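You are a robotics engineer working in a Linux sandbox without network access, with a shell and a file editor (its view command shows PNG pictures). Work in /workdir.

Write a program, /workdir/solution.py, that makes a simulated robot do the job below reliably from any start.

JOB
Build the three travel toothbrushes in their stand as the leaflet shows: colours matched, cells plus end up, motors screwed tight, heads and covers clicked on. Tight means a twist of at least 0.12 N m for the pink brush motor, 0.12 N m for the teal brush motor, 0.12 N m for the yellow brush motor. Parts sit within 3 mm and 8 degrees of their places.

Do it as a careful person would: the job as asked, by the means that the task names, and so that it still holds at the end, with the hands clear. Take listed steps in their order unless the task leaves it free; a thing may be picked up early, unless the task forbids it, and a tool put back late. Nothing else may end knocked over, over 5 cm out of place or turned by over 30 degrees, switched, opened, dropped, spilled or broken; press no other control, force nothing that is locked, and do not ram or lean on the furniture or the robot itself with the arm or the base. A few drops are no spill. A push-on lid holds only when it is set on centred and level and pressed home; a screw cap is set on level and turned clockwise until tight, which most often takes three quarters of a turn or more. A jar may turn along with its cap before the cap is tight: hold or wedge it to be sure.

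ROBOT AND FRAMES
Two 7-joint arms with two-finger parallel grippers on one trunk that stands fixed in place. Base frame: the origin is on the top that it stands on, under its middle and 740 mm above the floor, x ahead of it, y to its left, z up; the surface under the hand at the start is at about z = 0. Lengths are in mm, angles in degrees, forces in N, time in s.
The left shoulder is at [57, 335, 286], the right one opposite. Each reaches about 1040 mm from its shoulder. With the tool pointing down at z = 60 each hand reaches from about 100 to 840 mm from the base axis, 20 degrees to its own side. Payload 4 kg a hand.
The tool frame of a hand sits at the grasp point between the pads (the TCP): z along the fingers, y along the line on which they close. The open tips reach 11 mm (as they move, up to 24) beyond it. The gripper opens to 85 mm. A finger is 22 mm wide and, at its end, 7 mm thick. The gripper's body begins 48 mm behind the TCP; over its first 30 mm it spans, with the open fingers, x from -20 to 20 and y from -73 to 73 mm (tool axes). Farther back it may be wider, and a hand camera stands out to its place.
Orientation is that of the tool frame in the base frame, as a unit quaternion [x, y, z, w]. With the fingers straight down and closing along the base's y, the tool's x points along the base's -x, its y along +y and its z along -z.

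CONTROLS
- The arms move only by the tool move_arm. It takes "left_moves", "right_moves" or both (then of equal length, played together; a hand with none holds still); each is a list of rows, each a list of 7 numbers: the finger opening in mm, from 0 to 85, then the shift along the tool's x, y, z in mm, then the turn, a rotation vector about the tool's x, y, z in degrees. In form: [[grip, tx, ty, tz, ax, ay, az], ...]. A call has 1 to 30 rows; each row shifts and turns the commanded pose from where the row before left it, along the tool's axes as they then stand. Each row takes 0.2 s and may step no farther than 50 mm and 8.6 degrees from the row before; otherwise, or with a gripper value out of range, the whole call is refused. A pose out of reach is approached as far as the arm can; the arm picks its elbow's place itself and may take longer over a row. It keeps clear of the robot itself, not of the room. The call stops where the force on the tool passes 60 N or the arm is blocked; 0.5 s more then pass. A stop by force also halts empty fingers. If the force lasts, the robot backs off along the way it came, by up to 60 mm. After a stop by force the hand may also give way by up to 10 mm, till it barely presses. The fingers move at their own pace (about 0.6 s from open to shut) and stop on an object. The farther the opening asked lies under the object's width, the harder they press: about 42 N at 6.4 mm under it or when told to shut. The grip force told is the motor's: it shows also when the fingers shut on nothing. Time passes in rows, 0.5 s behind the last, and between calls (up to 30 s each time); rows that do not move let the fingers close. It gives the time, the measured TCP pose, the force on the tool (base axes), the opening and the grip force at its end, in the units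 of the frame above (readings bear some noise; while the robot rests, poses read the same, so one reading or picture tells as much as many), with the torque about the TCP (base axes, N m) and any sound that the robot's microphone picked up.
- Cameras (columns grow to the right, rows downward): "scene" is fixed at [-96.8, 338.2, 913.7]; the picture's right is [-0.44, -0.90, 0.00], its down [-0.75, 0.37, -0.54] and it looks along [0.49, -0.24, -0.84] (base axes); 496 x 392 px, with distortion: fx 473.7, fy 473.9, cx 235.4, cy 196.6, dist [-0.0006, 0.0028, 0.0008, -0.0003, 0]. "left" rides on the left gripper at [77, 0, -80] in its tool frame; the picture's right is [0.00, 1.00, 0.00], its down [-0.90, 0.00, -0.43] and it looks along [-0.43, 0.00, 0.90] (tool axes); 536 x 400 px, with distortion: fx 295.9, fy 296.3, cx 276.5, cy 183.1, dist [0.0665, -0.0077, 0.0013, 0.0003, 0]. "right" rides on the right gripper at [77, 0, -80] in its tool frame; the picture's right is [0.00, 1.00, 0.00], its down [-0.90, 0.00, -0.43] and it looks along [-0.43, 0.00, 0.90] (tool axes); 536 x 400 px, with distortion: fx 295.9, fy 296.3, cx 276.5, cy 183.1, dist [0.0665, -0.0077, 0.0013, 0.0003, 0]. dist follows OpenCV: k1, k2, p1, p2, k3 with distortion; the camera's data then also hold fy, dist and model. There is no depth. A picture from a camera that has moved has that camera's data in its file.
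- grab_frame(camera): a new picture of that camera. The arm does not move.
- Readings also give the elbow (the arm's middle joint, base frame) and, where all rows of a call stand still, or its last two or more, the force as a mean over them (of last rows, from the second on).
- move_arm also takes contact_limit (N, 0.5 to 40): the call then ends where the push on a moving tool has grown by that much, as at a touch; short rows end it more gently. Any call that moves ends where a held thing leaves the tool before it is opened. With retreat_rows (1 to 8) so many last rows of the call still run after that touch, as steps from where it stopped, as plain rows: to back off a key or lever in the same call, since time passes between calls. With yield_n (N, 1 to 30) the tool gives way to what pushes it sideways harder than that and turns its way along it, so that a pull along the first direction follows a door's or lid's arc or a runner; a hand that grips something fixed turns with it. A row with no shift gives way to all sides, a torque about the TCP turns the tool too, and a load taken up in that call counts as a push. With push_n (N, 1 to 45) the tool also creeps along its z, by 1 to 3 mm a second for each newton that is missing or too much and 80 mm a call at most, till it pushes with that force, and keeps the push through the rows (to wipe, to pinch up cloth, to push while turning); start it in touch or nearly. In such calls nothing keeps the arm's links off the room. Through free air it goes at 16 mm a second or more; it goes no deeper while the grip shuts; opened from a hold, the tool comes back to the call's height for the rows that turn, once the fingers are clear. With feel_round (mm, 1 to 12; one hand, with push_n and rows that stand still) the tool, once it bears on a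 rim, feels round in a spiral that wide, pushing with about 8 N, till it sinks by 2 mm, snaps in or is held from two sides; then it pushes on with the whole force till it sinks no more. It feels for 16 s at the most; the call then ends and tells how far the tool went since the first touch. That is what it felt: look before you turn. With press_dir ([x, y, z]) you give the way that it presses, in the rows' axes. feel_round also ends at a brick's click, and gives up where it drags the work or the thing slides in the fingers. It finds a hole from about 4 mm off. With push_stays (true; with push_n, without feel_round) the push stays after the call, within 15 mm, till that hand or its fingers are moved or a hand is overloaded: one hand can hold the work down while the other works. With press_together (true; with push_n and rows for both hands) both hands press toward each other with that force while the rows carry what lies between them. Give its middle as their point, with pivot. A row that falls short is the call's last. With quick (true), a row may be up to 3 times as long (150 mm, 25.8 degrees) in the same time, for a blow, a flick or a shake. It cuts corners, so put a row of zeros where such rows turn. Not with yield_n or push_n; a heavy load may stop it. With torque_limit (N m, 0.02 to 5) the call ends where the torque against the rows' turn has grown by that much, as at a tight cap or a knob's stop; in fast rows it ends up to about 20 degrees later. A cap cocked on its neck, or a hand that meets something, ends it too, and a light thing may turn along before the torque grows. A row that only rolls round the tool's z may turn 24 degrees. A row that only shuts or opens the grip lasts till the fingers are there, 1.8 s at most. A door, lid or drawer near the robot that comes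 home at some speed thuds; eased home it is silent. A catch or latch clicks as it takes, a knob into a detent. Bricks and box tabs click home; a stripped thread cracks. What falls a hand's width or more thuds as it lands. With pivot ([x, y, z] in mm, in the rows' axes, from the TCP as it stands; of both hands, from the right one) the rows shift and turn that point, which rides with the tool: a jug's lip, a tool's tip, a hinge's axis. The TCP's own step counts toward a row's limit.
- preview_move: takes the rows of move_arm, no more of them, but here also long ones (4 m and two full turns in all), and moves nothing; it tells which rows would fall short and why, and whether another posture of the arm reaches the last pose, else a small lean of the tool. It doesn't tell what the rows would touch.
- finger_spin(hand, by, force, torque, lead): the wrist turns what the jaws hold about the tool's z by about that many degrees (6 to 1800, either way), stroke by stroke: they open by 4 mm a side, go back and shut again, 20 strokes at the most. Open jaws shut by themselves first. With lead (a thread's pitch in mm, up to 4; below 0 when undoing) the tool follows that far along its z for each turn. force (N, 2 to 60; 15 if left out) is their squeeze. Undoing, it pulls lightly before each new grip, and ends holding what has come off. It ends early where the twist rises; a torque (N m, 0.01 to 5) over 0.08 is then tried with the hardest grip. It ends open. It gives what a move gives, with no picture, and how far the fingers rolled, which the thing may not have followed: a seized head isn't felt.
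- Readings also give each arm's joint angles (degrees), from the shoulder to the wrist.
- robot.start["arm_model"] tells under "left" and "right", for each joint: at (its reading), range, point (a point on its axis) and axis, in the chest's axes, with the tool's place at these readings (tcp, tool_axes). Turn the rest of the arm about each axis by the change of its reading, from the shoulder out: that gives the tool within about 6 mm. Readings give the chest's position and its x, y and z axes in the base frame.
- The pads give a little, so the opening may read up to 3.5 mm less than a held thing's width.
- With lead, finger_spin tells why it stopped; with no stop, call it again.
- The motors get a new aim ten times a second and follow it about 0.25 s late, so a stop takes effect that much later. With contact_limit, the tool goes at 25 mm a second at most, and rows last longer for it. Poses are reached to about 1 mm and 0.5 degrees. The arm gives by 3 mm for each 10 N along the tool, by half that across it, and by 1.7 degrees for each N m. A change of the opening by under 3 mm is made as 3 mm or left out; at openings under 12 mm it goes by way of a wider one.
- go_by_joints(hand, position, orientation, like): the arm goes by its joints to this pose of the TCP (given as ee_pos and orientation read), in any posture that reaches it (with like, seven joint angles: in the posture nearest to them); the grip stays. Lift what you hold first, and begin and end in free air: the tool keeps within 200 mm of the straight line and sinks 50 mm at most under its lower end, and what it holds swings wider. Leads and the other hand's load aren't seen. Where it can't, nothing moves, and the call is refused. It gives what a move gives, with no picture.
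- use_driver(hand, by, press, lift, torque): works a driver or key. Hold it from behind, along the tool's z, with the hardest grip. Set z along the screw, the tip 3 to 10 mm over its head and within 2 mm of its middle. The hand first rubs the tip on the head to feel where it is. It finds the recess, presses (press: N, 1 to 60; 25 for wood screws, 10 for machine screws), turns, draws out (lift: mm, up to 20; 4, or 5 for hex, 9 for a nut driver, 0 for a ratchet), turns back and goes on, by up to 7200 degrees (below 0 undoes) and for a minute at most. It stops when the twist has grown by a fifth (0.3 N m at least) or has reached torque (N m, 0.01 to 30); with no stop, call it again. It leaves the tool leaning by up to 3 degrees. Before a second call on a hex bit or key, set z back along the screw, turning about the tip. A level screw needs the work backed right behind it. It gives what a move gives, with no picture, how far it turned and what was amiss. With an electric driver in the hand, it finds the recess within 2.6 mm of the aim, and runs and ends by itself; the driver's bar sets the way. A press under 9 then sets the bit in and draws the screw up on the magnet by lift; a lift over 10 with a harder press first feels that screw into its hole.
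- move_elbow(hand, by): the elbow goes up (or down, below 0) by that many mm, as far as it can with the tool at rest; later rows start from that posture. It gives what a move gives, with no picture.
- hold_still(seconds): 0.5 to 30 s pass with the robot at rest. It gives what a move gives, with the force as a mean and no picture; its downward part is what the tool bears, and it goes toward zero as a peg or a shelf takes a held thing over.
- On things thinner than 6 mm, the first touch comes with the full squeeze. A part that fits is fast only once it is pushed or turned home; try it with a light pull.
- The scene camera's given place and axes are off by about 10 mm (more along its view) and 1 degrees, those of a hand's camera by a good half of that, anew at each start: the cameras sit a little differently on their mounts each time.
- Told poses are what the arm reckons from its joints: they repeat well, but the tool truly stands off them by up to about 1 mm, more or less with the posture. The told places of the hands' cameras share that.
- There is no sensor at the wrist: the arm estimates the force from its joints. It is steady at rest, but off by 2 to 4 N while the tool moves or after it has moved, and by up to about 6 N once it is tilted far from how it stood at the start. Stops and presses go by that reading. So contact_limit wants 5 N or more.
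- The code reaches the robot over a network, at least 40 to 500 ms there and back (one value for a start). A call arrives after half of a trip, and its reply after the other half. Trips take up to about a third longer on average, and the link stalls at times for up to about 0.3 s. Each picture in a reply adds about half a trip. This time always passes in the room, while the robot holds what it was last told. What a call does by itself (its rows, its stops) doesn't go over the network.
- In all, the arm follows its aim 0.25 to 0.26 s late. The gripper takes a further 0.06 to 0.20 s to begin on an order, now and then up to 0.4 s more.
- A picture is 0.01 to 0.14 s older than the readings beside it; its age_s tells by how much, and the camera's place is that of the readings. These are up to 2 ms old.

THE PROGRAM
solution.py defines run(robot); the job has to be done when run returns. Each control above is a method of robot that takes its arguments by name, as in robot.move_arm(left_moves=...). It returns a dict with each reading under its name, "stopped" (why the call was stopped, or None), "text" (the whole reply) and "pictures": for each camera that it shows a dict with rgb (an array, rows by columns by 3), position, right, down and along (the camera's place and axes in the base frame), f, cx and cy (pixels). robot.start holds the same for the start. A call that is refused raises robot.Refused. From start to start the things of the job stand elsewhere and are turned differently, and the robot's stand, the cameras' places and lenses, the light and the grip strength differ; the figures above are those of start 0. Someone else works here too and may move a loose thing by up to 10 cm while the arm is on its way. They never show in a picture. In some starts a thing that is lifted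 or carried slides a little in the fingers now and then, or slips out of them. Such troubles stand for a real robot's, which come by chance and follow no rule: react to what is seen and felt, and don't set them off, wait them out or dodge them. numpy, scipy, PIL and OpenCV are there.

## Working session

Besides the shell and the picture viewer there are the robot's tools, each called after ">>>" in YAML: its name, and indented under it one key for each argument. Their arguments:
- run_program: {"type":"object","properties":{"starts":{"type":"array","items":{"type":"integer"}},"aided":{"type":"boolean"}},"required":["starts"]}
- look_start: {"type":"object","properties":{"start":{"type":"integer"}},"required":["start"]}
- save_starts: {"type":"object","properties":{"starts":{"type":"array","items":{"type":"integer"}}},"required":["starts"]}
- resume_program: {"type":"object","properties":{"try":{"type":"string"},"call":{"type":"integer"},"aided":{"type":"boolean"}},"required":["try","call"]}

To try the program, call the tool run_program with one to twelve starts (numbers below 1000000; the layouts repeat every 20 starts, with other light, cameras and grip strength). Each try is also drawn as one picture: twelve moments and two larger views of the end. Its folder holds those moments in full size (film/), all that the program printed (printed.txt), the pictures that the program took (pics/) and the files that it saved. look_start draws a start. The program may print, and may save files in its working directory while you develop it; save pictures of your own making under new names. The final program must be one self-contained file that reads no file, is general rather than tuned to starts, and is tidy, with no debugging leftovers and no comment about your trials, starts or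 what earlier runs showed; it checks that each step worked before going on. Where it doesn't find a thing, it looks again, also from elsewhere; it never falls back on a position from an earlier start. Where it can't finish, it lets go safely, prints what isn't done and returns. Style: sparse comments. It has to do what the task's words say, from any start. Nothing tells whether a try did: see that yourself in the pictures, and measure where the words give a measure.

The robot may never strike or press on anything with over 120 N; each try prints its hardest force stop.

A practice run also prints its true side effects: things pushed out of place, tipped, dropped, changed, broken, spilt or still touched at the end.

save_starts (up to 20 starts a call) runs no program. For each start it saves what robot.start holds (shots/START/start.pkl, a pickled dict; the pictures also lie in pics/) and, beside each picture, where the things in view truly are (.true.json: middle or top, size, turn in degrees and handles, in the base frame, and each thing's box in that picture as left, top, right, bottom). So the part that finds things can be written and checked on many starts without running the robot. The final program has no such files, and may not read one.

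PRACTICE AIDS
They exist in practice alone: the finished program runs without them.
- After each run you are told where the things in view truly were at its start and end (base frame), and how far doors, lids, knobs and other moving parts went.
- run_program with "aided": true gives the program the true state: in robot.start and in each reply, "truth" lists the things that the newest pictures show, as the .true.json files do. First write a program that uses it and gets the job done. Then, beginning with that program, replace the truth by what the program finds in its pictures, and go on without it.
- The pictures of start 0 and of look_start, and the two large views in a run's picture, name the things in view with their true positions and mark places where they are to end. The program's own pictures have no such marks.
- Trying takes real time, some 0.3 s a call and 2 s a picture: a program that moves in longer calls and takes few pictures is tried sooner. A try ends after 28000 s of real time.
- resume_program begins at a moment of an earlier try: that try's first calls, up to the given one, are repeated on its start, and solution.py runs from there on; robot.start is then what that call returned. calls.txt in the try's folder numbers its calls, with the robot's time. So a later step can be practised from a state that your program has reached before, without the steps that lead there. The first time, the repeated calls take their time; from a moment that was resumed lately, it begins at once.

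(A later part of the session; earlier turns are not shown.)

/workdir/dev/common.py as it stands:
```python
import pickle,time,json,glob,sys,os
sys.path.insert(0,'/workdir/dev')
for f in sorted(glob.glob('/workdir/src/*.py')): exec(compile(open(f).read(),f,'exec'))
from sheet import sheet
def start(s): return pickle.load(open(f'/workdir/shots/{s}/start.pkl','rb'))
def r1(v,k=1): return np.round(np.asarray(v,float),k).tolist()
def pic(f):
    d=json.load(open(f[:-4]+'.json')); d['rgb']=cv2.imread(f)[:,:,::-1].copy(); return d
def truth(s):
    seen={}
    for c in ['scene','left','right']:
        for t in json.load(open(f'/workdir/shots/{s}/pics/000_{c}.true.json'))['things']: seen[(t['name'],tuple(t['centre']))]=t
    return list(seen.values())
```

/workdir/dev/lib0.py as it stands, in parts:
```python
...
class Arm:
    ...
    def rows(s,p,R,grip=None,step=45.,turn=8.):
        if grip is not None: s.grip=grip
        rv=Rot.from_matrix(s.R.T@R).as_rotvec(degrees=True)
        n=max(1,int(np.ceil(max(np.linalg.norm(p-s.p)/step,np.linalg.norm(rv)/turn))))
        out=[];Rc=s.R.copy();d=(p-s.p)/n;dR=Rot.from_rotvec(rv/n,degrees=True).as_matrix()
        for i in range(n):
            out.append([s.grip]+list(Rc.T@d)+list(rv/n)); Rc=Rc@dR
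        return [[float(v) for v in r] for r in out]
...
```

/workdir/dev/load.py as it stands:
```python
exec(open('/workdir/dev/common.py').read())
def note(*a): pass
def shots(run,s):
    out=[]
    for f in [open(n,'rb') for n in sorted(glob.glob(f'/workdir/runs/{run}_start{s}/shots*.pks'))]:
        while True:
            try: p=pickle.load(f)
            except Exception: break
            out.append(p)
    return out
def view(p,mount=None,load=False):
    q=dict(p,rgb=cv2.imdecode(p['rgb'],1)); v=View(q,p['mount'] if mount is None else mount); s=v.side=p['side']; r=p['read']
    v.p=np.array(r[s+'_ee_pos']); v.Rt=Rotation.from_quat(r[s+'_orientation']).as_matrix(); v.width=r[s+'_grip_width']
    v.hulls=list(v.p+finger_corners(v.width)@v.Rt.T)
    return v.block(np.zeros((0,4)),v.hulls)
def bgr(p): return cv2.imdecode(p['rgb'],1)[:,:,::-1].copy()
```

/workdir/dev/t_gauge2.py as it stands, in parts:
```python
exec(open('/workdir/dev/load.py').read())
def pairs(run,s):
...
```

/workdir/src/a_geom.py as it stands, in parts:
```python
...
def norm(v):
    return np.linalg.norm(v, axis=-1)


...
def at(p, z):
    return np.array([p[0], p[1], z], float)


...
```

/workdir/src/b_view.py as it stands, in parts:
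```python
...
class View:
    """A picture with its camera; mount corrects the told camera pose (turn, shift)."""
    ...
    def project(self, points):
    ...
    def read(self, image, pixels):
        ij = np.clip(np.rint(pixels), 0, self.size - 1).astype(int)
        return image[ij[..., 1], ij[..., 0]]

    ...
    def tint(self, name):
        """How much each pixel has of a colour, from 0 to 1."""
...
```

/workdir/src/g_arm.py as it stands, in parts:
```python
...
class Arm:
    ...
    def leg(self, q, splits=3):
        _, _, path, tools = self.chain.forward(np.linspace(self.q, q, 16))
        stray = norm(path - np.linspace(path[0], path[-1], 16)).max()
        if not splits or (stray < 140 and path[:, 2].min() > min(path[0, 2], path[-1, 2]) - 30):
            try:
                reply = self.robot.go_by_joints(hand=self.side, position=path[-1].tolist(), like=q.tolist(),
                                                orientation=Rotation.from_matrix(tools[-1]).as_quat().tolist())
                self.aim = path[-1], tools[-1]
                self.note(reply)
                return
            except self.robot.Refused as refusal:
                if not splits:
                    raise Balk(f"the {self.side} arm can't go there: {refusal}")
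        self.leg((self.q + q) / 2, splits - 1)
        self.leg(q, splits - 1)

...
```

>>> run_program:
  starts: [209,210,211,212,213,214,215,216,217]

```text
start 209: the program ran to its end; ended at 2322 s after 1258 calls; force stops 0; side effects: none; picture: runs/036_start209/film.png
truly, at the start (base frame, mm): stone toothbrush stand middle [405.0, 32.0, 12.0], turned 177.0 degrees; pink brush handle middle [444.0, -78.0, 29.0], turned -132.0 degrees; battery cell middle [810.0, 3.0, 25.0], turned -30.0 degrees; black seal ring middle [704.0, -20.0, 19.0], turned -178.0 degrees; teal brush handle middle [652.0, 301.0, 29.0], turned 152.0 degrees; battery cell middle [639.0, 150.0, 25.0], turned 5.0 degrees; black seal ring middle [646.0, -22.0, 19.0], turned -178.0 degrees; yellow brush handle middle [582.0, 116.0, 29.0], turned -141.0 degrees; battery cell middle [518.0, 130.0, 25.0], turned -95.0 degrees; black seal ring middle [588.0, -24.0, 19.0], turned -178.0 degrees; pink brush motor middle [336.0, 182.0, 13.0], turned -102.0 degrees; pink brush head middle [173.0, -17.0, 42.0], turned 170.0 degrees; pink brush cover middle [55.0, -102.0, 13.0], turned 156.0 degrees; teal brush motor middle [181.0, 190.0, 13.0], turned 158.0 degrees; teal brush head middle [116.0, -7.0, 42.0], turned 170.0 degrees; teal brush cover middle [174.0, 71.0, 13.0], turned 42.0 degrees
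truly, at the end (base frame, mm): stone toothbrush stand middle [405.0, 34.0, 12.0], turned 177.0 degrees; pink brush handle middle [475.0, 30.0, 33.0], turned -105.0 degrees; black seal ring middle [334.0, 36.0, 50.0], turned -160.0 degrees; teal brush handle middle [405.0, 34.0, 33.0], turned 119.0 degrees; black seal ring middle [475.0, 30.0, 50.0], turned -169.0 degrees; yellow brush handle middle [335.0, 37.0, 33.0], turned 165.0 degrees; black seal ring middle [405.0, 34.0, 50.0], turned -158.0 degrees; pink brush motor middle [475.0, 30.0, 83.0], turned 52.0 degrees; pink brush head middle [475.0, 30.0, 134.0], turned -175.0 degrees; pink brush cover middle [475.0, 30.0, 134.0], turned 48.0 degrees; teal brush motor middle [405.0, 34.0, 83.0], turned 149.0 degrees; teal brush head middle [405.0, 34.0, 134.0], turned 155.0 degrees; teal brush cover middle [405.0, 34.0, 134.0], turned 150.0 degrees; yellow brush motor middle [335.0, 37.0, 83.0], turned 106.0 degrees; yellow brush head middle [335.0, 37.0, 134.0], turned 170.0 degrees; yellow brush cover middle [335.0, 37.0, 134.0], turned -86.0 degrees
All three toothbrushes are built.

start 210: the program ran to its end; ended at 2324 s after 1277 calls; force stops 0; side effects: none; picture: runs/036_start210/film.png
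truly, at the start (base frame, mm): stone toothbrush stand middle [237.0, 5.0, 12.0], turned -102.0 degrees; pink brush handle middle [313.0, 381.0, 29.0], turned -130.0 degrees; battery cell middle [188.0, 323.0, 25.0], turned -78.0 degrees; black seal ring middle [334.0, 268.0, 19.0], turned -90.0 degrees; teal brush handle middle [475.0, 129.0, 29.0], turned -178.0 degrees; battery cell middle [280.0, 218.0, 25.0], turned 159.0 degrees; black seal ring middle [334.0, 210.0, 19.0], turned -90.0 degrees; yellow brush handle middle [483.0, -37.0, 29.0], turned 1.0 degrees; battery cell middle [370.0, 11.0, 25.0], turned -14.0 degrees; black seal ring middle [334.0, 152.0, 19.0], turned -90.0 degrees; pink brush motor middle [188.0, -356.0, 13.0], turned 80.0 degrees; pink brush head middle [315.0, -306.0, 42.0], turned -91.0 degrees; pink brush cover middle [433.0, -151.0, 13.0], turned -87.0 degrees; teal brush motor middle [406.0, -52.0, 13.0], turned 131.0 degrees; teal brush head middle [313.0, -364.0, 42.0], turned -91.0 degrees; teal brush cover middle [57.0, -128.0, 13.0], turned -174.0 degrees
truly, at the end (base frame, mm): stone toothbrush stand middle [239.0, 5.0, 12.0], turned -102.0 degrees; pink brush handle middle [254.0, 74.0, 33.0], turned -179.0 degrees; black seal ring middle [255.0, 75.0, 50.0], turned -78.0 degrees; teal brush handle middle [240.0, 6.0, 33.0], turned 120.0 degrees; yellow brush handle middle [225.0, -63.0, 33.0], turned -16.0 degrees; black seal ring middle [241.0, 6.0, 50.0], turned -60.0 degrees; pink brush motor middle [254.0, 74.0, 83.0], turned 173.0 degrees; pink brush cover middle [254.0, 74.0, 134.0], turned 165.0 degrees; teal brush motor middle [240.0, 6.0, 83.0], turned -4.0 degrees; teal brush cover middle [240.0, 6.0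, 134.0], turned -13.0 degrees; yellow brush motor middle [225.0, -63.0, 83.0], turned -14.0 degrees; yellow brush head middle [225.0, -63.0, 134.0], turned -75.0 degrees; yellow brush cover middle [225.0, -63.0, 134.0], turned -15.0 degrees
pink brush, cell: the part slipped out of the fingers
pink brush, motor: the part slipped out of the fingers
All three toothbrushes are built.

start 211: the program ran to its end; ended at 2793 s after 1376 calls; force stops 0; side effects: none; picture: runs/036_start211/film.png
truly, at the start (base frame, mm): stone toothbrush stand middle [434.0, 26.0, 12.0], turned -92.0 degrees; pink brush handle middle [657.0, 263.0, 29.0], turned 52.0 degrees; battery cell middle [768.0, -8.0, 33.0], turned -133.0 degrees; black seal ring middle [725.0, 16.0, 19.0], turned -145.0 degrees; teal brush handle middle [544.0, 33.0, 29.0], turned 110.0 degrees; battery cell middle [669.0, 98.0, 25.0], turned -37.0 degrees; black seal ring middle [678.0, -17.0, 19.0], turned -145.0 degrees; yellow brush handle middle [750.0, 98.0, 29.0], turned 146.0 degrees; battery cell middle [503.0, -34.0, 25.0], turned 44.0 degrees; black seal ring middle [630.0, -51.0, 19.0], turned -145.0 degrees; pink brush motor middle [317.0, -12.0, 13.0], turned -110.0 degrees; pink brush head middle [160.0, 16.0, 42.0], turned -180.0 degrees; pink brush cover middle [15.0, 124.0, 13.0], turned 10.0 degrees; teal brush motor middle [305.0, -106.0, 13.0], turned -83.0 degrees; teal brush head middle [102.0, 16.0, 42.0], turned -180.0 degrees; teal brush cover middle [5.0, -153.0, 13.0], turned 169.0 degrees
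truly, at the end (base frame, mm): stone toothbrush stand middle [435.0, 26.0, 12.0], turned -92.0 degrees; pink brush handle middle [438.0, 96.0, 33.0], turned 29.0 degrees; black seal ring middle [438.0, 96.0, 50.0], turned -156.0 degrees; teal brush handle middle [435.0, 26.0, 33.0], turned 99.0 degrees; black seal ring middle [433.0, -43.0, 50.0], turned -128.0 degrees; yellow brush handle middle [432.0, -43.0, 33.0], turned 154.0 degrees; black seal ring middle [435.0, 27.0, 50.0], turned -128.0 degrees; pink brush motor middle [438.0, 96.0, 83.0], turned 46.0 degrees; pink brush head middle [438.0, 96.0, 134.0], turned -113.0 degrees; pink brush cover middle [438.0, 96.0, 134.0], turned 150.0 degrees; teal brush motor middle [435.0, 26.0, 83.0], turned 45.0 degrees; teal brush head middle [435.0, 26.0, 134.0], turned -145.0 degrees; teal brush cover middle [435.0, 26.0, 134.0], turned 180.0 degrees; yellow brush motor middle [432.0, -43.0, 83.0], turned 164.0 degrees; yellow brush head middle [432.0, -43.0, 134.0], turned -180.0 degrees; yellow brush cover middle [432.0, -43.0, 134.0], turned -135.0 degrees
yellow brush, cell: the part slipped out of the fingers
yellow brush, motor: the part slipped out of the fingers
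All three toothbrushes are built.

start 212: the program ran to its end; ended at 2225 s after 1282 calls; force stops 0; side effects: none; picture: runs/036_start212/film.png
truly, at the start (base frame, mm): stone toothbrush stand middle [423.0, -6.0, 12.0], turned -16.0 degrees; pink brush handle middle [434.0, 131.0, 29.0], turned 75.0 degrees; battery cell middle [688.0, 94.0, 25.0], turned 65.0 degrees; black seal ring middle [725.0, 32.0, 19.0], turned -178.0 degrees; teal brush handle middle [831.0, 14.0, 29.0], turned 143.0 degrees; battery cell middle [596.0, -104.0, 25.0], turned 118.0 degrees; black seal ring middle [667.0, 30.0, 19.0], turned -178.0 degrees; yellow brush handle middle [448.0, -123.0, 29.0], turned 54.0 degrees; battery cell middle [580.0, 103.0, 25.0], turned -44.0 degrees; black seal ring middle [609.0, 28.0, 19.0], turned -178.0 degrees; pink brush motor middle [214.0, 103.0, 13.0], turned 92.0 degrees; pink brush head middle [180.0, 5.0, 42.0], turned -178.0 degrees; pink brush cover middle [331.0, 224.0, 13.0], turned -82.0 degrees; teal brush motor middle [365.0, 114.0, 13.0], turned -155.0 degrees; teal brush head middle [122.0, 4.0, 42.0], turned -178.0 degrees; teal brush cover middle [79.0, -129.0, 13.0], turned -5.0 degrees
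truly, at the end (base frame, mm): stone toothbrush stand middle [424.0, -6.0, 12.0], turned -16.0 degrees; pink brush handle middle [356.0, 12.0, 33.0], turned 52.0 degrees; black seal ring middle [356.0, 12.0, 50.0], turned -159.0 degrees; teal brush handle middle [424.0, -7.0, 33.0], turned 25.0 degrees; black seal ring middle [492.0, -24.0, 50.0], turned 170.0 degrees; yellow brush handle middle [492.0, -25.0, 33.0], turned 57.0 degrees; black seal ring middle [425.0, -7.0, 50.0], turned -164.0 degrees; pink brush motor middle [356.0, 12.0, 83.0], turned 99.0 degrees; pink brush head middle [356.0, 13.0, 134.0], turned -150.0 degrees; pink brush cover middle [356.0, 12.0, 134.0], turned -45.0 degrees; teal brush motor middle [424.0, -7.0, 83.0], turned -124.0 degrees; teal brush head middle [424.0, -6.0, 134.0], turned -134.0 degrees; teal brush cover middle [424.0, -7.0, 134.0], turned 68.0 degrees; yellow brush motor middle [492.0, -25.0, 83.0], turned 63.0 degrees; yellow brush head middle [492.0, -25.0, 134.0], turned -171.0 degrees; yellow brush cover middle [492.0, -25.0, 134.0], turned 62.0 degrees
pink brush, motor: the pink motor has slid in the fingers
pink brush, cover: the pink cover isn't between the fingers
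All three toothbrushes are built.

start 213: the program ran to its end; ended at 2205 s after 1284 calls; force stops 0; side effects: none; picture: runs/036_start213/film.png
truly, at the start (base frame, mm): stone toothbrush stand middle [401.0, 24.0, 12.0], turned -100.0 degrees; pink brush handle middle [224.0, -2.0, 29.0], turned 83.0 degrees; battery cell middle [61.0, -120.0, 25.0], turned -59.0 degrees; black seal ring middle [173.0, 61.0, 19.0], turned 1.0 degrees; teal brush handle middle [258.0, -68.0, 29.0], turned 133.0 degrees; battery cell middle [161.0, 13.0, 25.0], turned 180.0 degrees; black seal ring middle [231.0, 62.0, 19.0], turned 1.0 degrees; yellow brush handle middle [287.0, -139.0, 29.0], turned -27.0 degrees; battery cell middle [309.0, 7.0, 25.0], turned 112.0 degrees; black seal ring middle [289.0, 62.0, 19.0], turned 1.0 degrees; pink brush motor middle [535.0, -83.0, 13.0], turned 77.0 degrees; pink brush head middle [667.0, 63.0, 42.0], turned 15.0 degrees; pink brush cover middle [406.0, -284.0, 13.0], turned -12.0 degrees; teal brush motor middle [524.0, 42.0, 13.0], turned -69.0 degrees; teal brush head middle [723.0, 79.0, 42.0], turned 15.0 degrees; teal brush cover middle [635.0, -87.0, 13.0], turned 67.0 degrees
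truly, at the end (base frame, mm): stone toothbrush stand middle [400.0, 24.0, 12.0], turned -100.0 degrees; pink brush handle middle [413.0, 93.0, 33.0], turned 115.0 degrees; black seal ring middle [413.0, 92.0, 50.0], turned -43.0 degrees; teal brush handle middle [401.0, 24.0, 33.0], turned 172.0 degrees; black seal ring middle [388.0, -45.0, 50.0], turned -45.0 degrees; yellow brush handle middle [388.0, -45.0, 33.0], turned 4.0 degrees; black seal ring middle [400.0, 23.0, 50.0], turned 2.0 degrees; pink brush motor middle [413.0, 93.0, 83.0], turned -165.0 degrees; pink brush head middle [413.0, 93.0, 134.0], turned -2.0 degrees; pink brush cover middle [413.0, 93.0, 134.0], turned 136.0 degrees; teal brush motor middle [401.0, 24.0, 83.0], turned 120.0 degrees; teal brush head middle [401.0, 24.0, 134.0], turned 4.0 degrees; teal brush cover middle [401.0, 24.0, 134.0], turned 172.0 degrees; yellow brush motor middle [388.0, -45.0, 83.0], turned -52.0 degrees; yellow brush head middle [388.0, -45.0, 134.0], turned -15.0 degrees; yellow brush cover middle [388.0, -45.0, 134.0], turned -135.0 degrees
yellow brush, motor: the part slipped out of the fingers
pink brush, motor: the pink motor has slid in the fingers
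All three toothbrushes are built.

start 214: the program ran to its end; ended at 2239 s after 1233 calls; force stops 0; side effects: none; picture: runs/036_start214/film.png
truly, at the start (base frame, mm): stone toothbrush stand middle [436.0, 61.0, 12.0], turned -169.0 degrees; pink brush handle middle [769.0, 98.0, 29.0], turned -166.0 degrees; battery cell middle [601.0, 186.0, 25.0], turned -158.0 degrees; black seal ring middle [738.0, 36.0, 19.0], turned -176.0 degrees; teal brush handle middle [507.0, 170.0, 29.0], turned -65.0 degrees; battery cell middle [659.0, -38.0, 33.0], turned -1.0 degrees; black seal ring middle [680.0, 32.0, 19.0], turned -176.0 degrees; yellow brush handle middle [546.0, -25.0, 29.0], turned -95.0 degrees; battery cell middle [464.0, -45.0, 25.0], turned 173.0 degrees; black seal ring middle [623.0, 28.0, 19.0], turned -176.0 degrees; pink brush motor middle [310.0, -116.0, 13.0], turned -55.0 degrees; pink brush head middle [220.0, 23.0, 42.0], turned -177.0 degrees; pink brush cover middle [121.0, 170.0, 13.0], turned 147.0 degrees; teal brush motor middle [402.0, -45.0, 13.0], turned 158.0 degrees; teal brush head middle [162.0, 19.0, 42.0], turned -177.0 degrees; teal brush cover middle [48.0, -129.0, 13.0], turned -29.0 degrees
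truly, at the end (base frame, mm): stone toothbrush stand middle [438.0, 60.0, 12.0], turned -169.0 degrees; pink brush handle middle [507.0, 73.0, 33.0], turned -51.0 degrees; black seal ring middle [507.0, 73.0, 50.0], turned -155.0 degrees; teal brush handle middle [438.0, 60.0, 33.0], turned -75.0 degrees; black seal ring middle [370.0, 47.0, 50.0], turned 174.0 degrees; yellow brush handle middle [369.0, 47.0, 33.0], turned -90.0 degrees; black seal ring middle [439.0, 60.0, 50.0], turned -172.0 degrees; pink brush motor middle [507.0, 73.0, 83.0], turned 101.0 degrees; pink brush head middle [507.0, 73.0, 134.0], turned -162.0 degrees; pink brush cover middle [507.0, 73.0, 134.0], turned -153.0 degrees; teal brush motor middle [438.0, 60.0, 83.0], turned -121.0 degrees; teal brush head middle [439.0, 60.0, 134.0], turned 138.0 degrees; teal brush cover middle [438.0, 60.0, 134.0], turned 95.0 degrees; yellow brush motor middle [369.0, 47.0, 83.0], turned -105.0 degrees; yellow brush head middle [369.0, 47.0, 134.0], turned -145.0 degrees; yellow brush cover middle [369.0, 47.0, 134.0], turned -141.0 degrees
pink brush, handle: the pink handle has slid in the fingers
pink brush, motor: the pink motor isn't between the fingers
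All three toothbrushes are built.

start 215: the program ran to its end; ended at 2244 s after 1216 calls; force stops 0; side effects: none; picture: runs/036_start215/film.png
truly, at the start (base frame, mm): stone toothbrush stand middle [251.0, 229.0, 12.0], turned -15.0 degrees; pink brush handle middle [325.0, 125.0, 29.0], turned -177.0 degrees; black seal ring middle [425.0, 450.0, 19.0], turned -97.0 degrees; teal brush handle middle [190.0, 326.0, 29.0], turned 55.0 degrees; battery cell middle [458.0, 405.0, 33.0], turned 157.0 degrees; black seal ring middle [417.0, 393.0, 19.0], turned -97.0 degrees; yellow brush handle middle [360.0, 522.0, 29.0], turned -109.0 degrees; battery cell middle [278.0, 93.0, 25.0], turned -86.0 degrees; black seal ring middle [410.0, 335.0, 19.0], turned -97.0 degrees; pink brush motor middle [385.0, 38.0, 13.0], turned 114.0 degrees; pink brush head middle [254.0, -127.0, 42.0], turned -92.0 degrees; pink brush cover middle [116.0, 41.0, 13.0], turned 169.0 degrees; teal brush motor middle [162.0, -147.0, 13.0], turned 160.0 degrees; teal brush head middle [253.0, -185.0, 42.0], turned -92.0 degrees; teal brush cover middle [478.0, 176.0, 13.0], turned 61.0 degrees; yellow brush motor middle [297.0, 26.0, 13.0], turned 164.0 degrees
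truly, at the end (base frame, mm): stone toothbrush stand middle [251.0, 228.0, 12.0], turned -15.0 degrees; pink brush handle middle [184.0, 245.0, 33.0], turned -158.0 degrees; black seal ring middle [184.0, 245.0, 50.0], turned -93.0 degrees; teal brush handle middle [252.0, 228.0, 33.0], turned 23.0 degrees; yellow brush handle middle [320.0, 211.0, 33.0], turned -81.0 degrees; black seal ring middle [251.0, 227.0, 50.0], turned -126.0 degrees; pink brush motor middle [184.0, 245.0, 83.0], turned -102.0 degrees; pink brush head middle [184.0, 245.0, 134.0], turned -57.0 degrees; pink brush cover middle [184.0, 245.0, 134.0], turned -95.0 degrees; teal brush motor middle [252.0, 228.0, 83.0], turned -91.0 degrees; teal brush head middle [252.0, 227.0, 134.0], turned -27.0 degrees; teal brush cover middle [252.0, 228.0, 134.0], turned -109.0 degrees; yellow brush motor middle [320.0, 211.0, 83.0], turned -26.0 degrees; yellow brush head middle [320.0, 211.0, 134.0], turned -61.0 degrees; yellow brush cover middle [320.0, 211.0, 134.0], turned -160.0 degrees
All three toothbrushes are built.

start 216: the program ran to its end; ended at 2911 s after 1278 calls; force stops 0; side effects: none; picture: runs/036_start216/film.png
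truly, at the start (base frame, mm): stone toothbrush stand middle [444.0, 59.0, 12.0], turned 180.0 degrees; pink brush handle middle [398.0, -51.0, 29.0], turned -173.0 degrees; battery cell middle [733.0, 126.0, 25.0], turned 21.0 degrees; black seal ring middle [638.0, -21.0, 19.0], turned -179.0 degrees; teal brush handle middle [606.0, -133.0, 29.0], turned 50.0 degrees; battery cell middle [455.0, 136.0, 25.0], turned -140.0 degrees; black seal ring middle [580.0, -22.0, 19.0], turned -179.0 degrees; yellow brush handle middle [312.0, -35.0, 29.0], turned 17.0 degrees; battery cell middle [265.0, 143.0, 25.0], turned -137.0 degrees; black seal ring middle [522.0, -23.0, 19.0], turned -179.0 degrees; pink brush motor middle [317.0, -114.0, 13.0], turned -38.0 degrees; pink brush head middle [162.0, -9.0, 42.0], turned -174.0 degrees; pink brush cover middle [222.0, 210.0, 13.0], turned 151.0 degrees; teal brush motor middle [71.0, 91.0, 13.0], turned -32.0 degrees; teal brush head middle [105.0, -15.0, 42.0], turned -174.0 degrees; teal brush cover middle [182.0, 106.0, 13.0], turned -99.0 degrees
truly, at the end (base frame, mm): stone toothbrush stand middle [445.0, 61.0, 12.0], turned 180.0 degrees; pink brush handle middle [516.0, 61.0, 33.0], turned -170.0 degrees; black seal ring middle [444.0, 61.0, 50.0], turned -176.0 degrees; teal brush handle middle [445.0, 61.0, 33.0], turned 85.0 degrees; black seal ring middle [375.0, 61.0, 50.0], turned -173.0 degrees; yellow brush handle middle [375.0, 61.0, 33.0], turned 42.0 degrees; black seal ring middle [516.0, 61.0, 50.0], turned -175.0 degrees; pink brush motor middle [516.0, 61.0, 83.0], turned 63.0 degrees; pink brush head middle [516.0, 61.0, 134.0], turned -145.0 degrees; pink brush cover middle [516.0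, 61.0, 134.0], turned 34.0 degrees; teal brush motor middle [445.0, 61.0, 83.0], turned 127.0 degrees; teal brush head middle [445.0, 61.0, 134.0], turned -127.0 degrees; teal brush cover middle [445.0, 61.0, 134.0], turned 88.0 degrees; yellow brush motor middle [375.0, 61.0, 83.0], turned 145.0 degrees; yellow brush head middle [375.0, 61.0, 134.0], turned -159.0 degrees; yellow brush cover middle [375.0, 61.0, 134.0], turned -109.0 degrees
All three toothbrushes are built.

start 217: the program ran to its end; ended at 2212 s after 1242 calls; force stops 0; side effects: none; picture: runs/036_start217/film.png
truly, at the start (base frame, mm): stone toothbrush stand middle [396.0, -193.0, 12.0], turned 166.0 degrees; pink brush handle middle [278.0, 101.0, 29.0], turned -81.0 degrees; battery cell middle [48.0, -182.0, 25.0], turned 161.0 degrees; black seal ring middle [102.0, -79.0, 19.0], turned 0.0 degrees; teal brush handle middle [279.0, 47.0, 29.0], turned -75.0 degrees; battery cell middle [134.0, -176.0, 25.0], turned 161.0 degrees; black seal ring middle [160.0, -79.0, 19.0], turned 0.0 degrees; yellow brush handle middle [50.0, 121.0, 29.0], turned -129.0 degrees; battery cell middle [313.0, -79.0, 25.0], turned 132.0 degrees; black seal ring middle [218.0, -79.0, 19.0], turned 0.0 degrees; pink brush motor middle [608.0, 135.0, 13.0], turned -76.0 degrees; pink brush head middle [674.0, 1.0, 42.0], turned -3.0 degrees; pink brush cover middle [819.0, -62.0, 13.0], turned 137.0 degrees; teal brush motor middle [470.0, 42.0, 13.0], turned -85.0 degrees; teal brush head middle [732.0, -2.0, 42.0], turned -3.0 degrees; teal brush cover middle [728.0, -186.0, 13.0], turned -160.0 degrees
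truly, at the end (base frame, mm): stone toothbrush stand middle [396.0, -193.0, 12.0], turned 166.0 degrees; pink brush handle middle [465.0, -209.0, 33.0], turned -132.0 degrees; pink brush motor middle [465.0, -209.0, 83.0], turned 56.0 degrees; pink brush head middle [465.0, -210.0, 134.0], turned -18.0 degrees; pink brush cover middle [465.0, -209.0, 134.0], turned -45.0 degrees; teal brush motor middle [396.0, -193.0, 83.0], turned 31.0 degrees; teal brush head middle [396.0, -193.0, 134.0], turned -47.0 degrees; teal brush cover middle [396.0, -193.0, 134.0], turned -89.0 degrees; yellow brush motor middle [328.0, -176.0, 83.0], turned 102.0 degrees; yellow brush head middle [328.0, -176.0, 134.0], turned 0.0 degrees; yellow brush cover middle [328.0, -176.0, 134.0], turned -167.0 degrees
pink brush, motor: the pink motor isn't between the fingers
All three toothbrushes are built.
```

```bash
cd /workdir && md5sum solution.py && (cat src/[a-z]*.py | grep -v '# dev$' | md5sum) && ls runs/036_start210 runs/036_start210/film && ls runs/036_start210/pics | wc -l && cat dev/pm.py && ls runs | tail -3
```

```text
79fa3aea2cdef3994931e8559bb2ce5a  solution.py
79fa3aea2cdef3994931e8559bb2ce5a  -
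runs/036_start210:
calls.txt
film
film.png
pics
printed.txt
solution.py

runs/036_start210/film:
00_0s.png
01_53s.png
02_109s.png
03_214s.png
04_332s.png
05_510s.png
06_841s.png
07_1039s.png
08_1288s.png
09_1597s.png
10_1964s.png
11_2324s.png
490
import sys,glob,cv2,numpy as np,os
run,a,b=sys.argv[1],int(sys.argv[2]),int(sys.argv[3]); w=int(sys.argv[4]) if len(sys.argv)>4 else 400
fs=sorted(((int(os.path.basename(f).split('_')[0]),f) for f in glob.glob(f'/workdir/runs/{run}/pics/*.png')))
fs=[x for x in fs if a<=x[0]<=b]; T=[]
for n,f in fs:
    im=cv2.resize(cv2.imread(f),(w,int(w*400/536)),interpolation=cv2.INTER_AREA); cv2.putText(im,os.path.basename(f)[:-4],(3,14),0,0.5,(0,0,255),1); T.append(im)
c=1600//w
while len(T)%c: T.append(T[0]*0)
cv2.imwrite('/tmp/a.png',np.vstack([np.hstack(T[i:i+c]) for i in range(0,len(T),c)])); print([n for n,_ in fs])
036_start215
036_start216
036_start217
```

View /workdir/runs/036_start217/film.png

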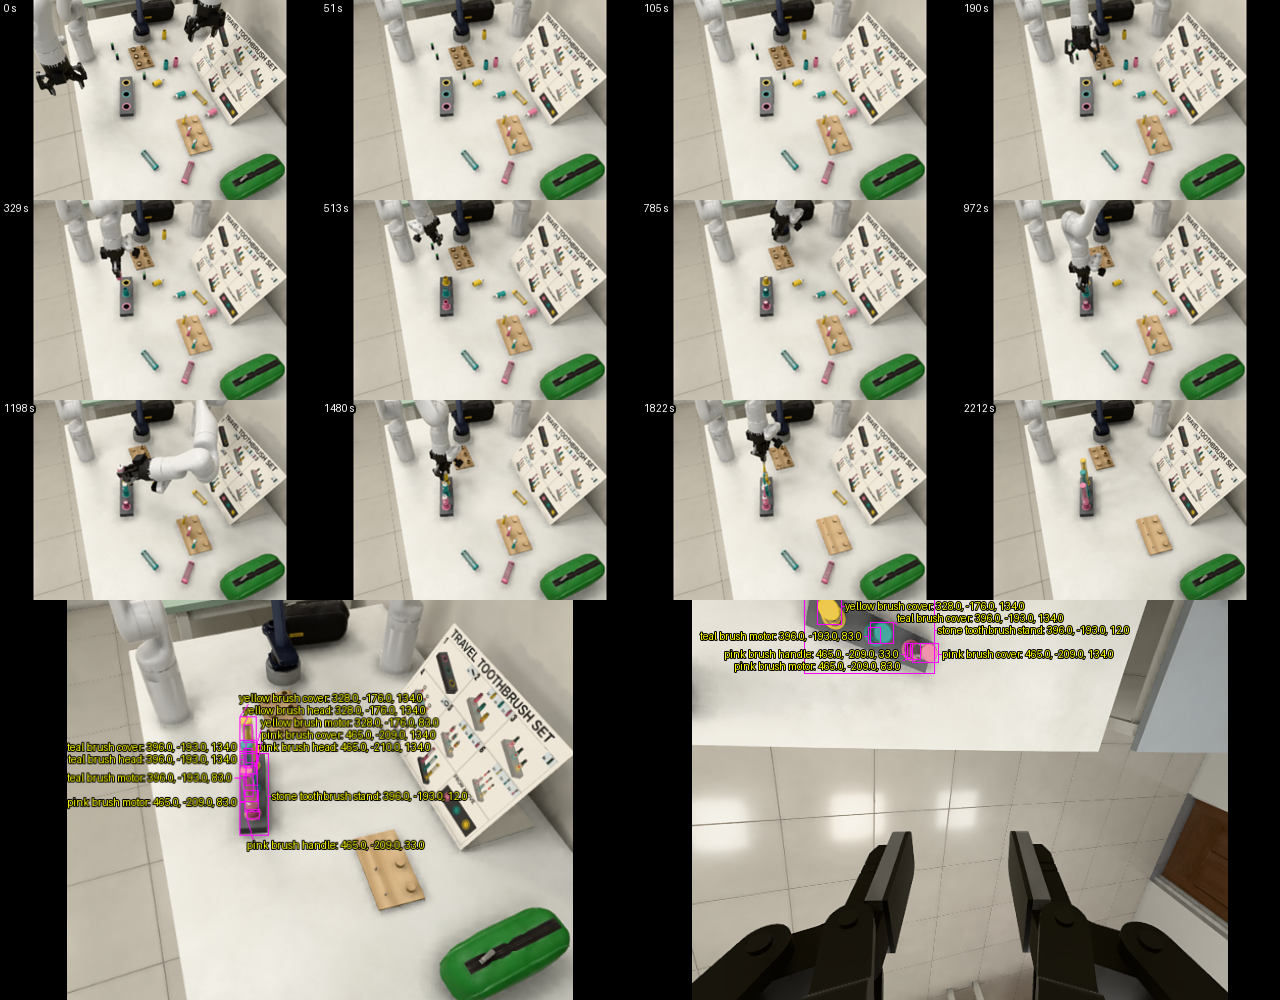

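```bash
cd /workdir && cat > dev/ends.py <<'EOF'
import sys,glob,cv2,numpy as np,os
T=[]
for d in sorted(glob.glob(f'/workdir/runs/{sys.argv[1]}_start*')):
    fs=sorted(((int(os.path.basename(f).split('_')[0]),f) for f in glob.glob(d+'/pics/*.png')))
    im=cv2.imread(fs[-int(sys.argv[2]) if len(sys.argv)>2 else -1][1]); cv2.putText(im,d.split('_')[-1],(3,390),0,0.8,(0,0,255),2); T.append(im)
while len(T)%3: T.append(T[0]*0)
cv2.imwrite('/tmp/a.png',np.vstack([np.hstack(T[i:i+3]) for i in range(0,len(T),3)]))
EOF
python3 dev/ends.py 036
```

```text
(no output)
```

View /tmp/a.png

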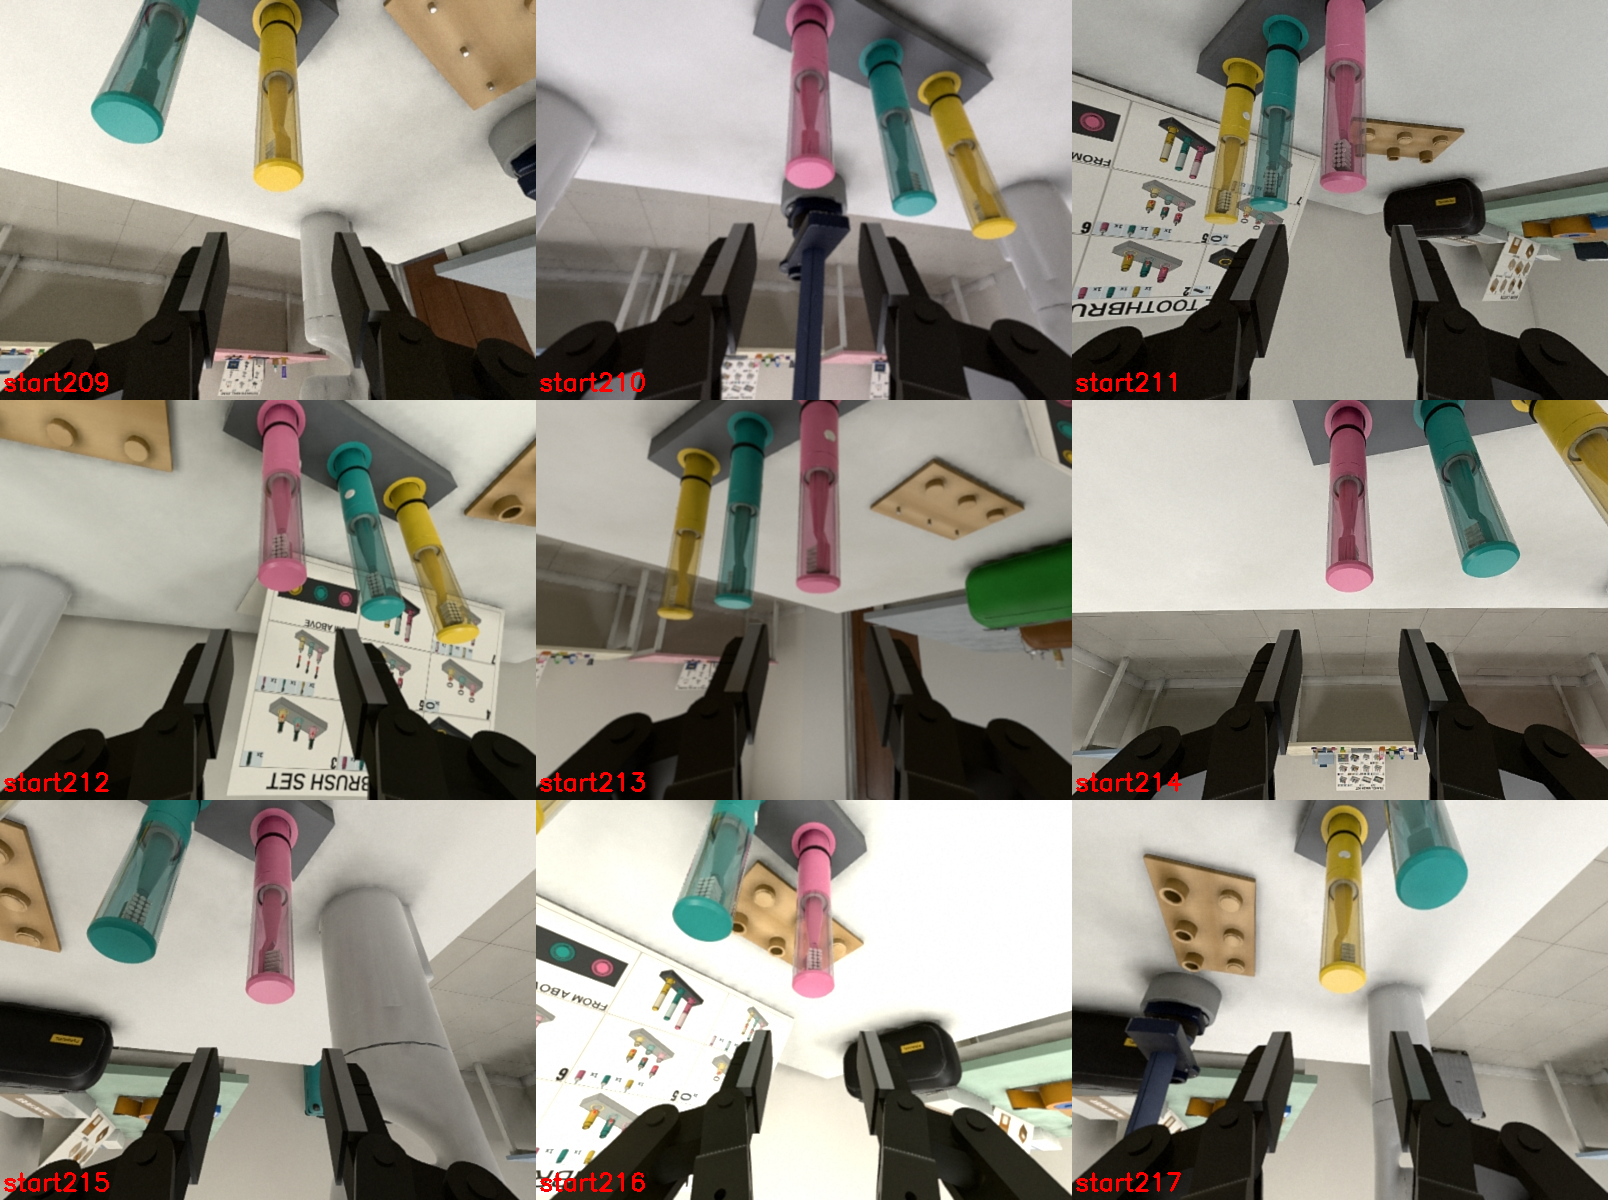

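```bash
cd /workdir && cat > dev/cells.py <<'EOF'
exec(open('/workdir/dev/load.py').read())
run=sys.argv[1]; ends=eval(sys.argv[2]); rows=[]
for s,(a,b) in ends.items():
    a,b=np.array(a,float),np.array(b,float)
    fs=sorted(((int(os.path.basename(f).split('_')[0]),f) for f in glob.glob(f'/workdir/runs/{run}_start{s}/pics/*.png')))
    row=[]; cache={}
    for col,xy in zip(('pink','teal','yellow'),(a,(a+b)/2,b)):
        best=None
        for n,f in fs[len(fs)//6:len(fs)*3//5]:
            if not os.path.exists(f[:-4]+'.json') or 'scene' in f: continue
            d=json.load(open(f[:-4]+'.json')); top=at(xy,58); off=np.array(d['position'])-top
            if norm(off)>260 or off[2]/norm(off)<0.6: continue
            v=View(pic(f)); c=v.project(top)
            if not (40<c[0]<496 and 30<c[1]<215): continue
            h=int(22*296/norm(off)); x,y=c.astype(int)
            if y<h or x<h: continue
            w=np.s_[y-h:y+h,x-h:x+h]; k=h//3; m=np.s_[y-k:y+k,x-k:x+k]
            ring=v.tint('black')[w].mean(); own=v.tint(col)[w].mean(); mid=((v.hsv[1][m]<0.2)&(v.hsv[2][m]>0.35)).mean()
            if own>0.15 and 0.15<mid<0.65 and v.tint(col)[m].mean()>0.1:
                sc=-norm(off)
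                if best is None or sc>best[0]: best=(sc,n,v.rgb[w][:,:,::-1])
        im=cv2.resize(best[2],(170,170),interpolation=cv2.INTER_CUBIC) if best else np.zeros((170,170,3),np.uint8)
        cv2.putText(im,f"{s}:{best and best[1]}",(2,14),0,0.5,(0,0,255),1); row.append(im)
    rows.append(np.hstack(row))
while len(rows)%3: rows.append(rows[0]*0)
cv2.imwrite('/tmp/a.png',np.vstack([np.hstack(rows[i:i+3]) for i in range(0,len(rows),3)]))
EOF
python3 dev/cells.py 036 "{209:((475,30),(335,37)),210:((254,74),(225,-63)),211:((438,96),(432,-43)),212:((356,12),(492,-25)),213:((413,93),(388,-45)),214:((507,73),(369,47)),215:((184,245),(320,211)),216:((516,61),(375,61)),217:((465,-209),(328,-176))}"
```

```text
(no output)
```

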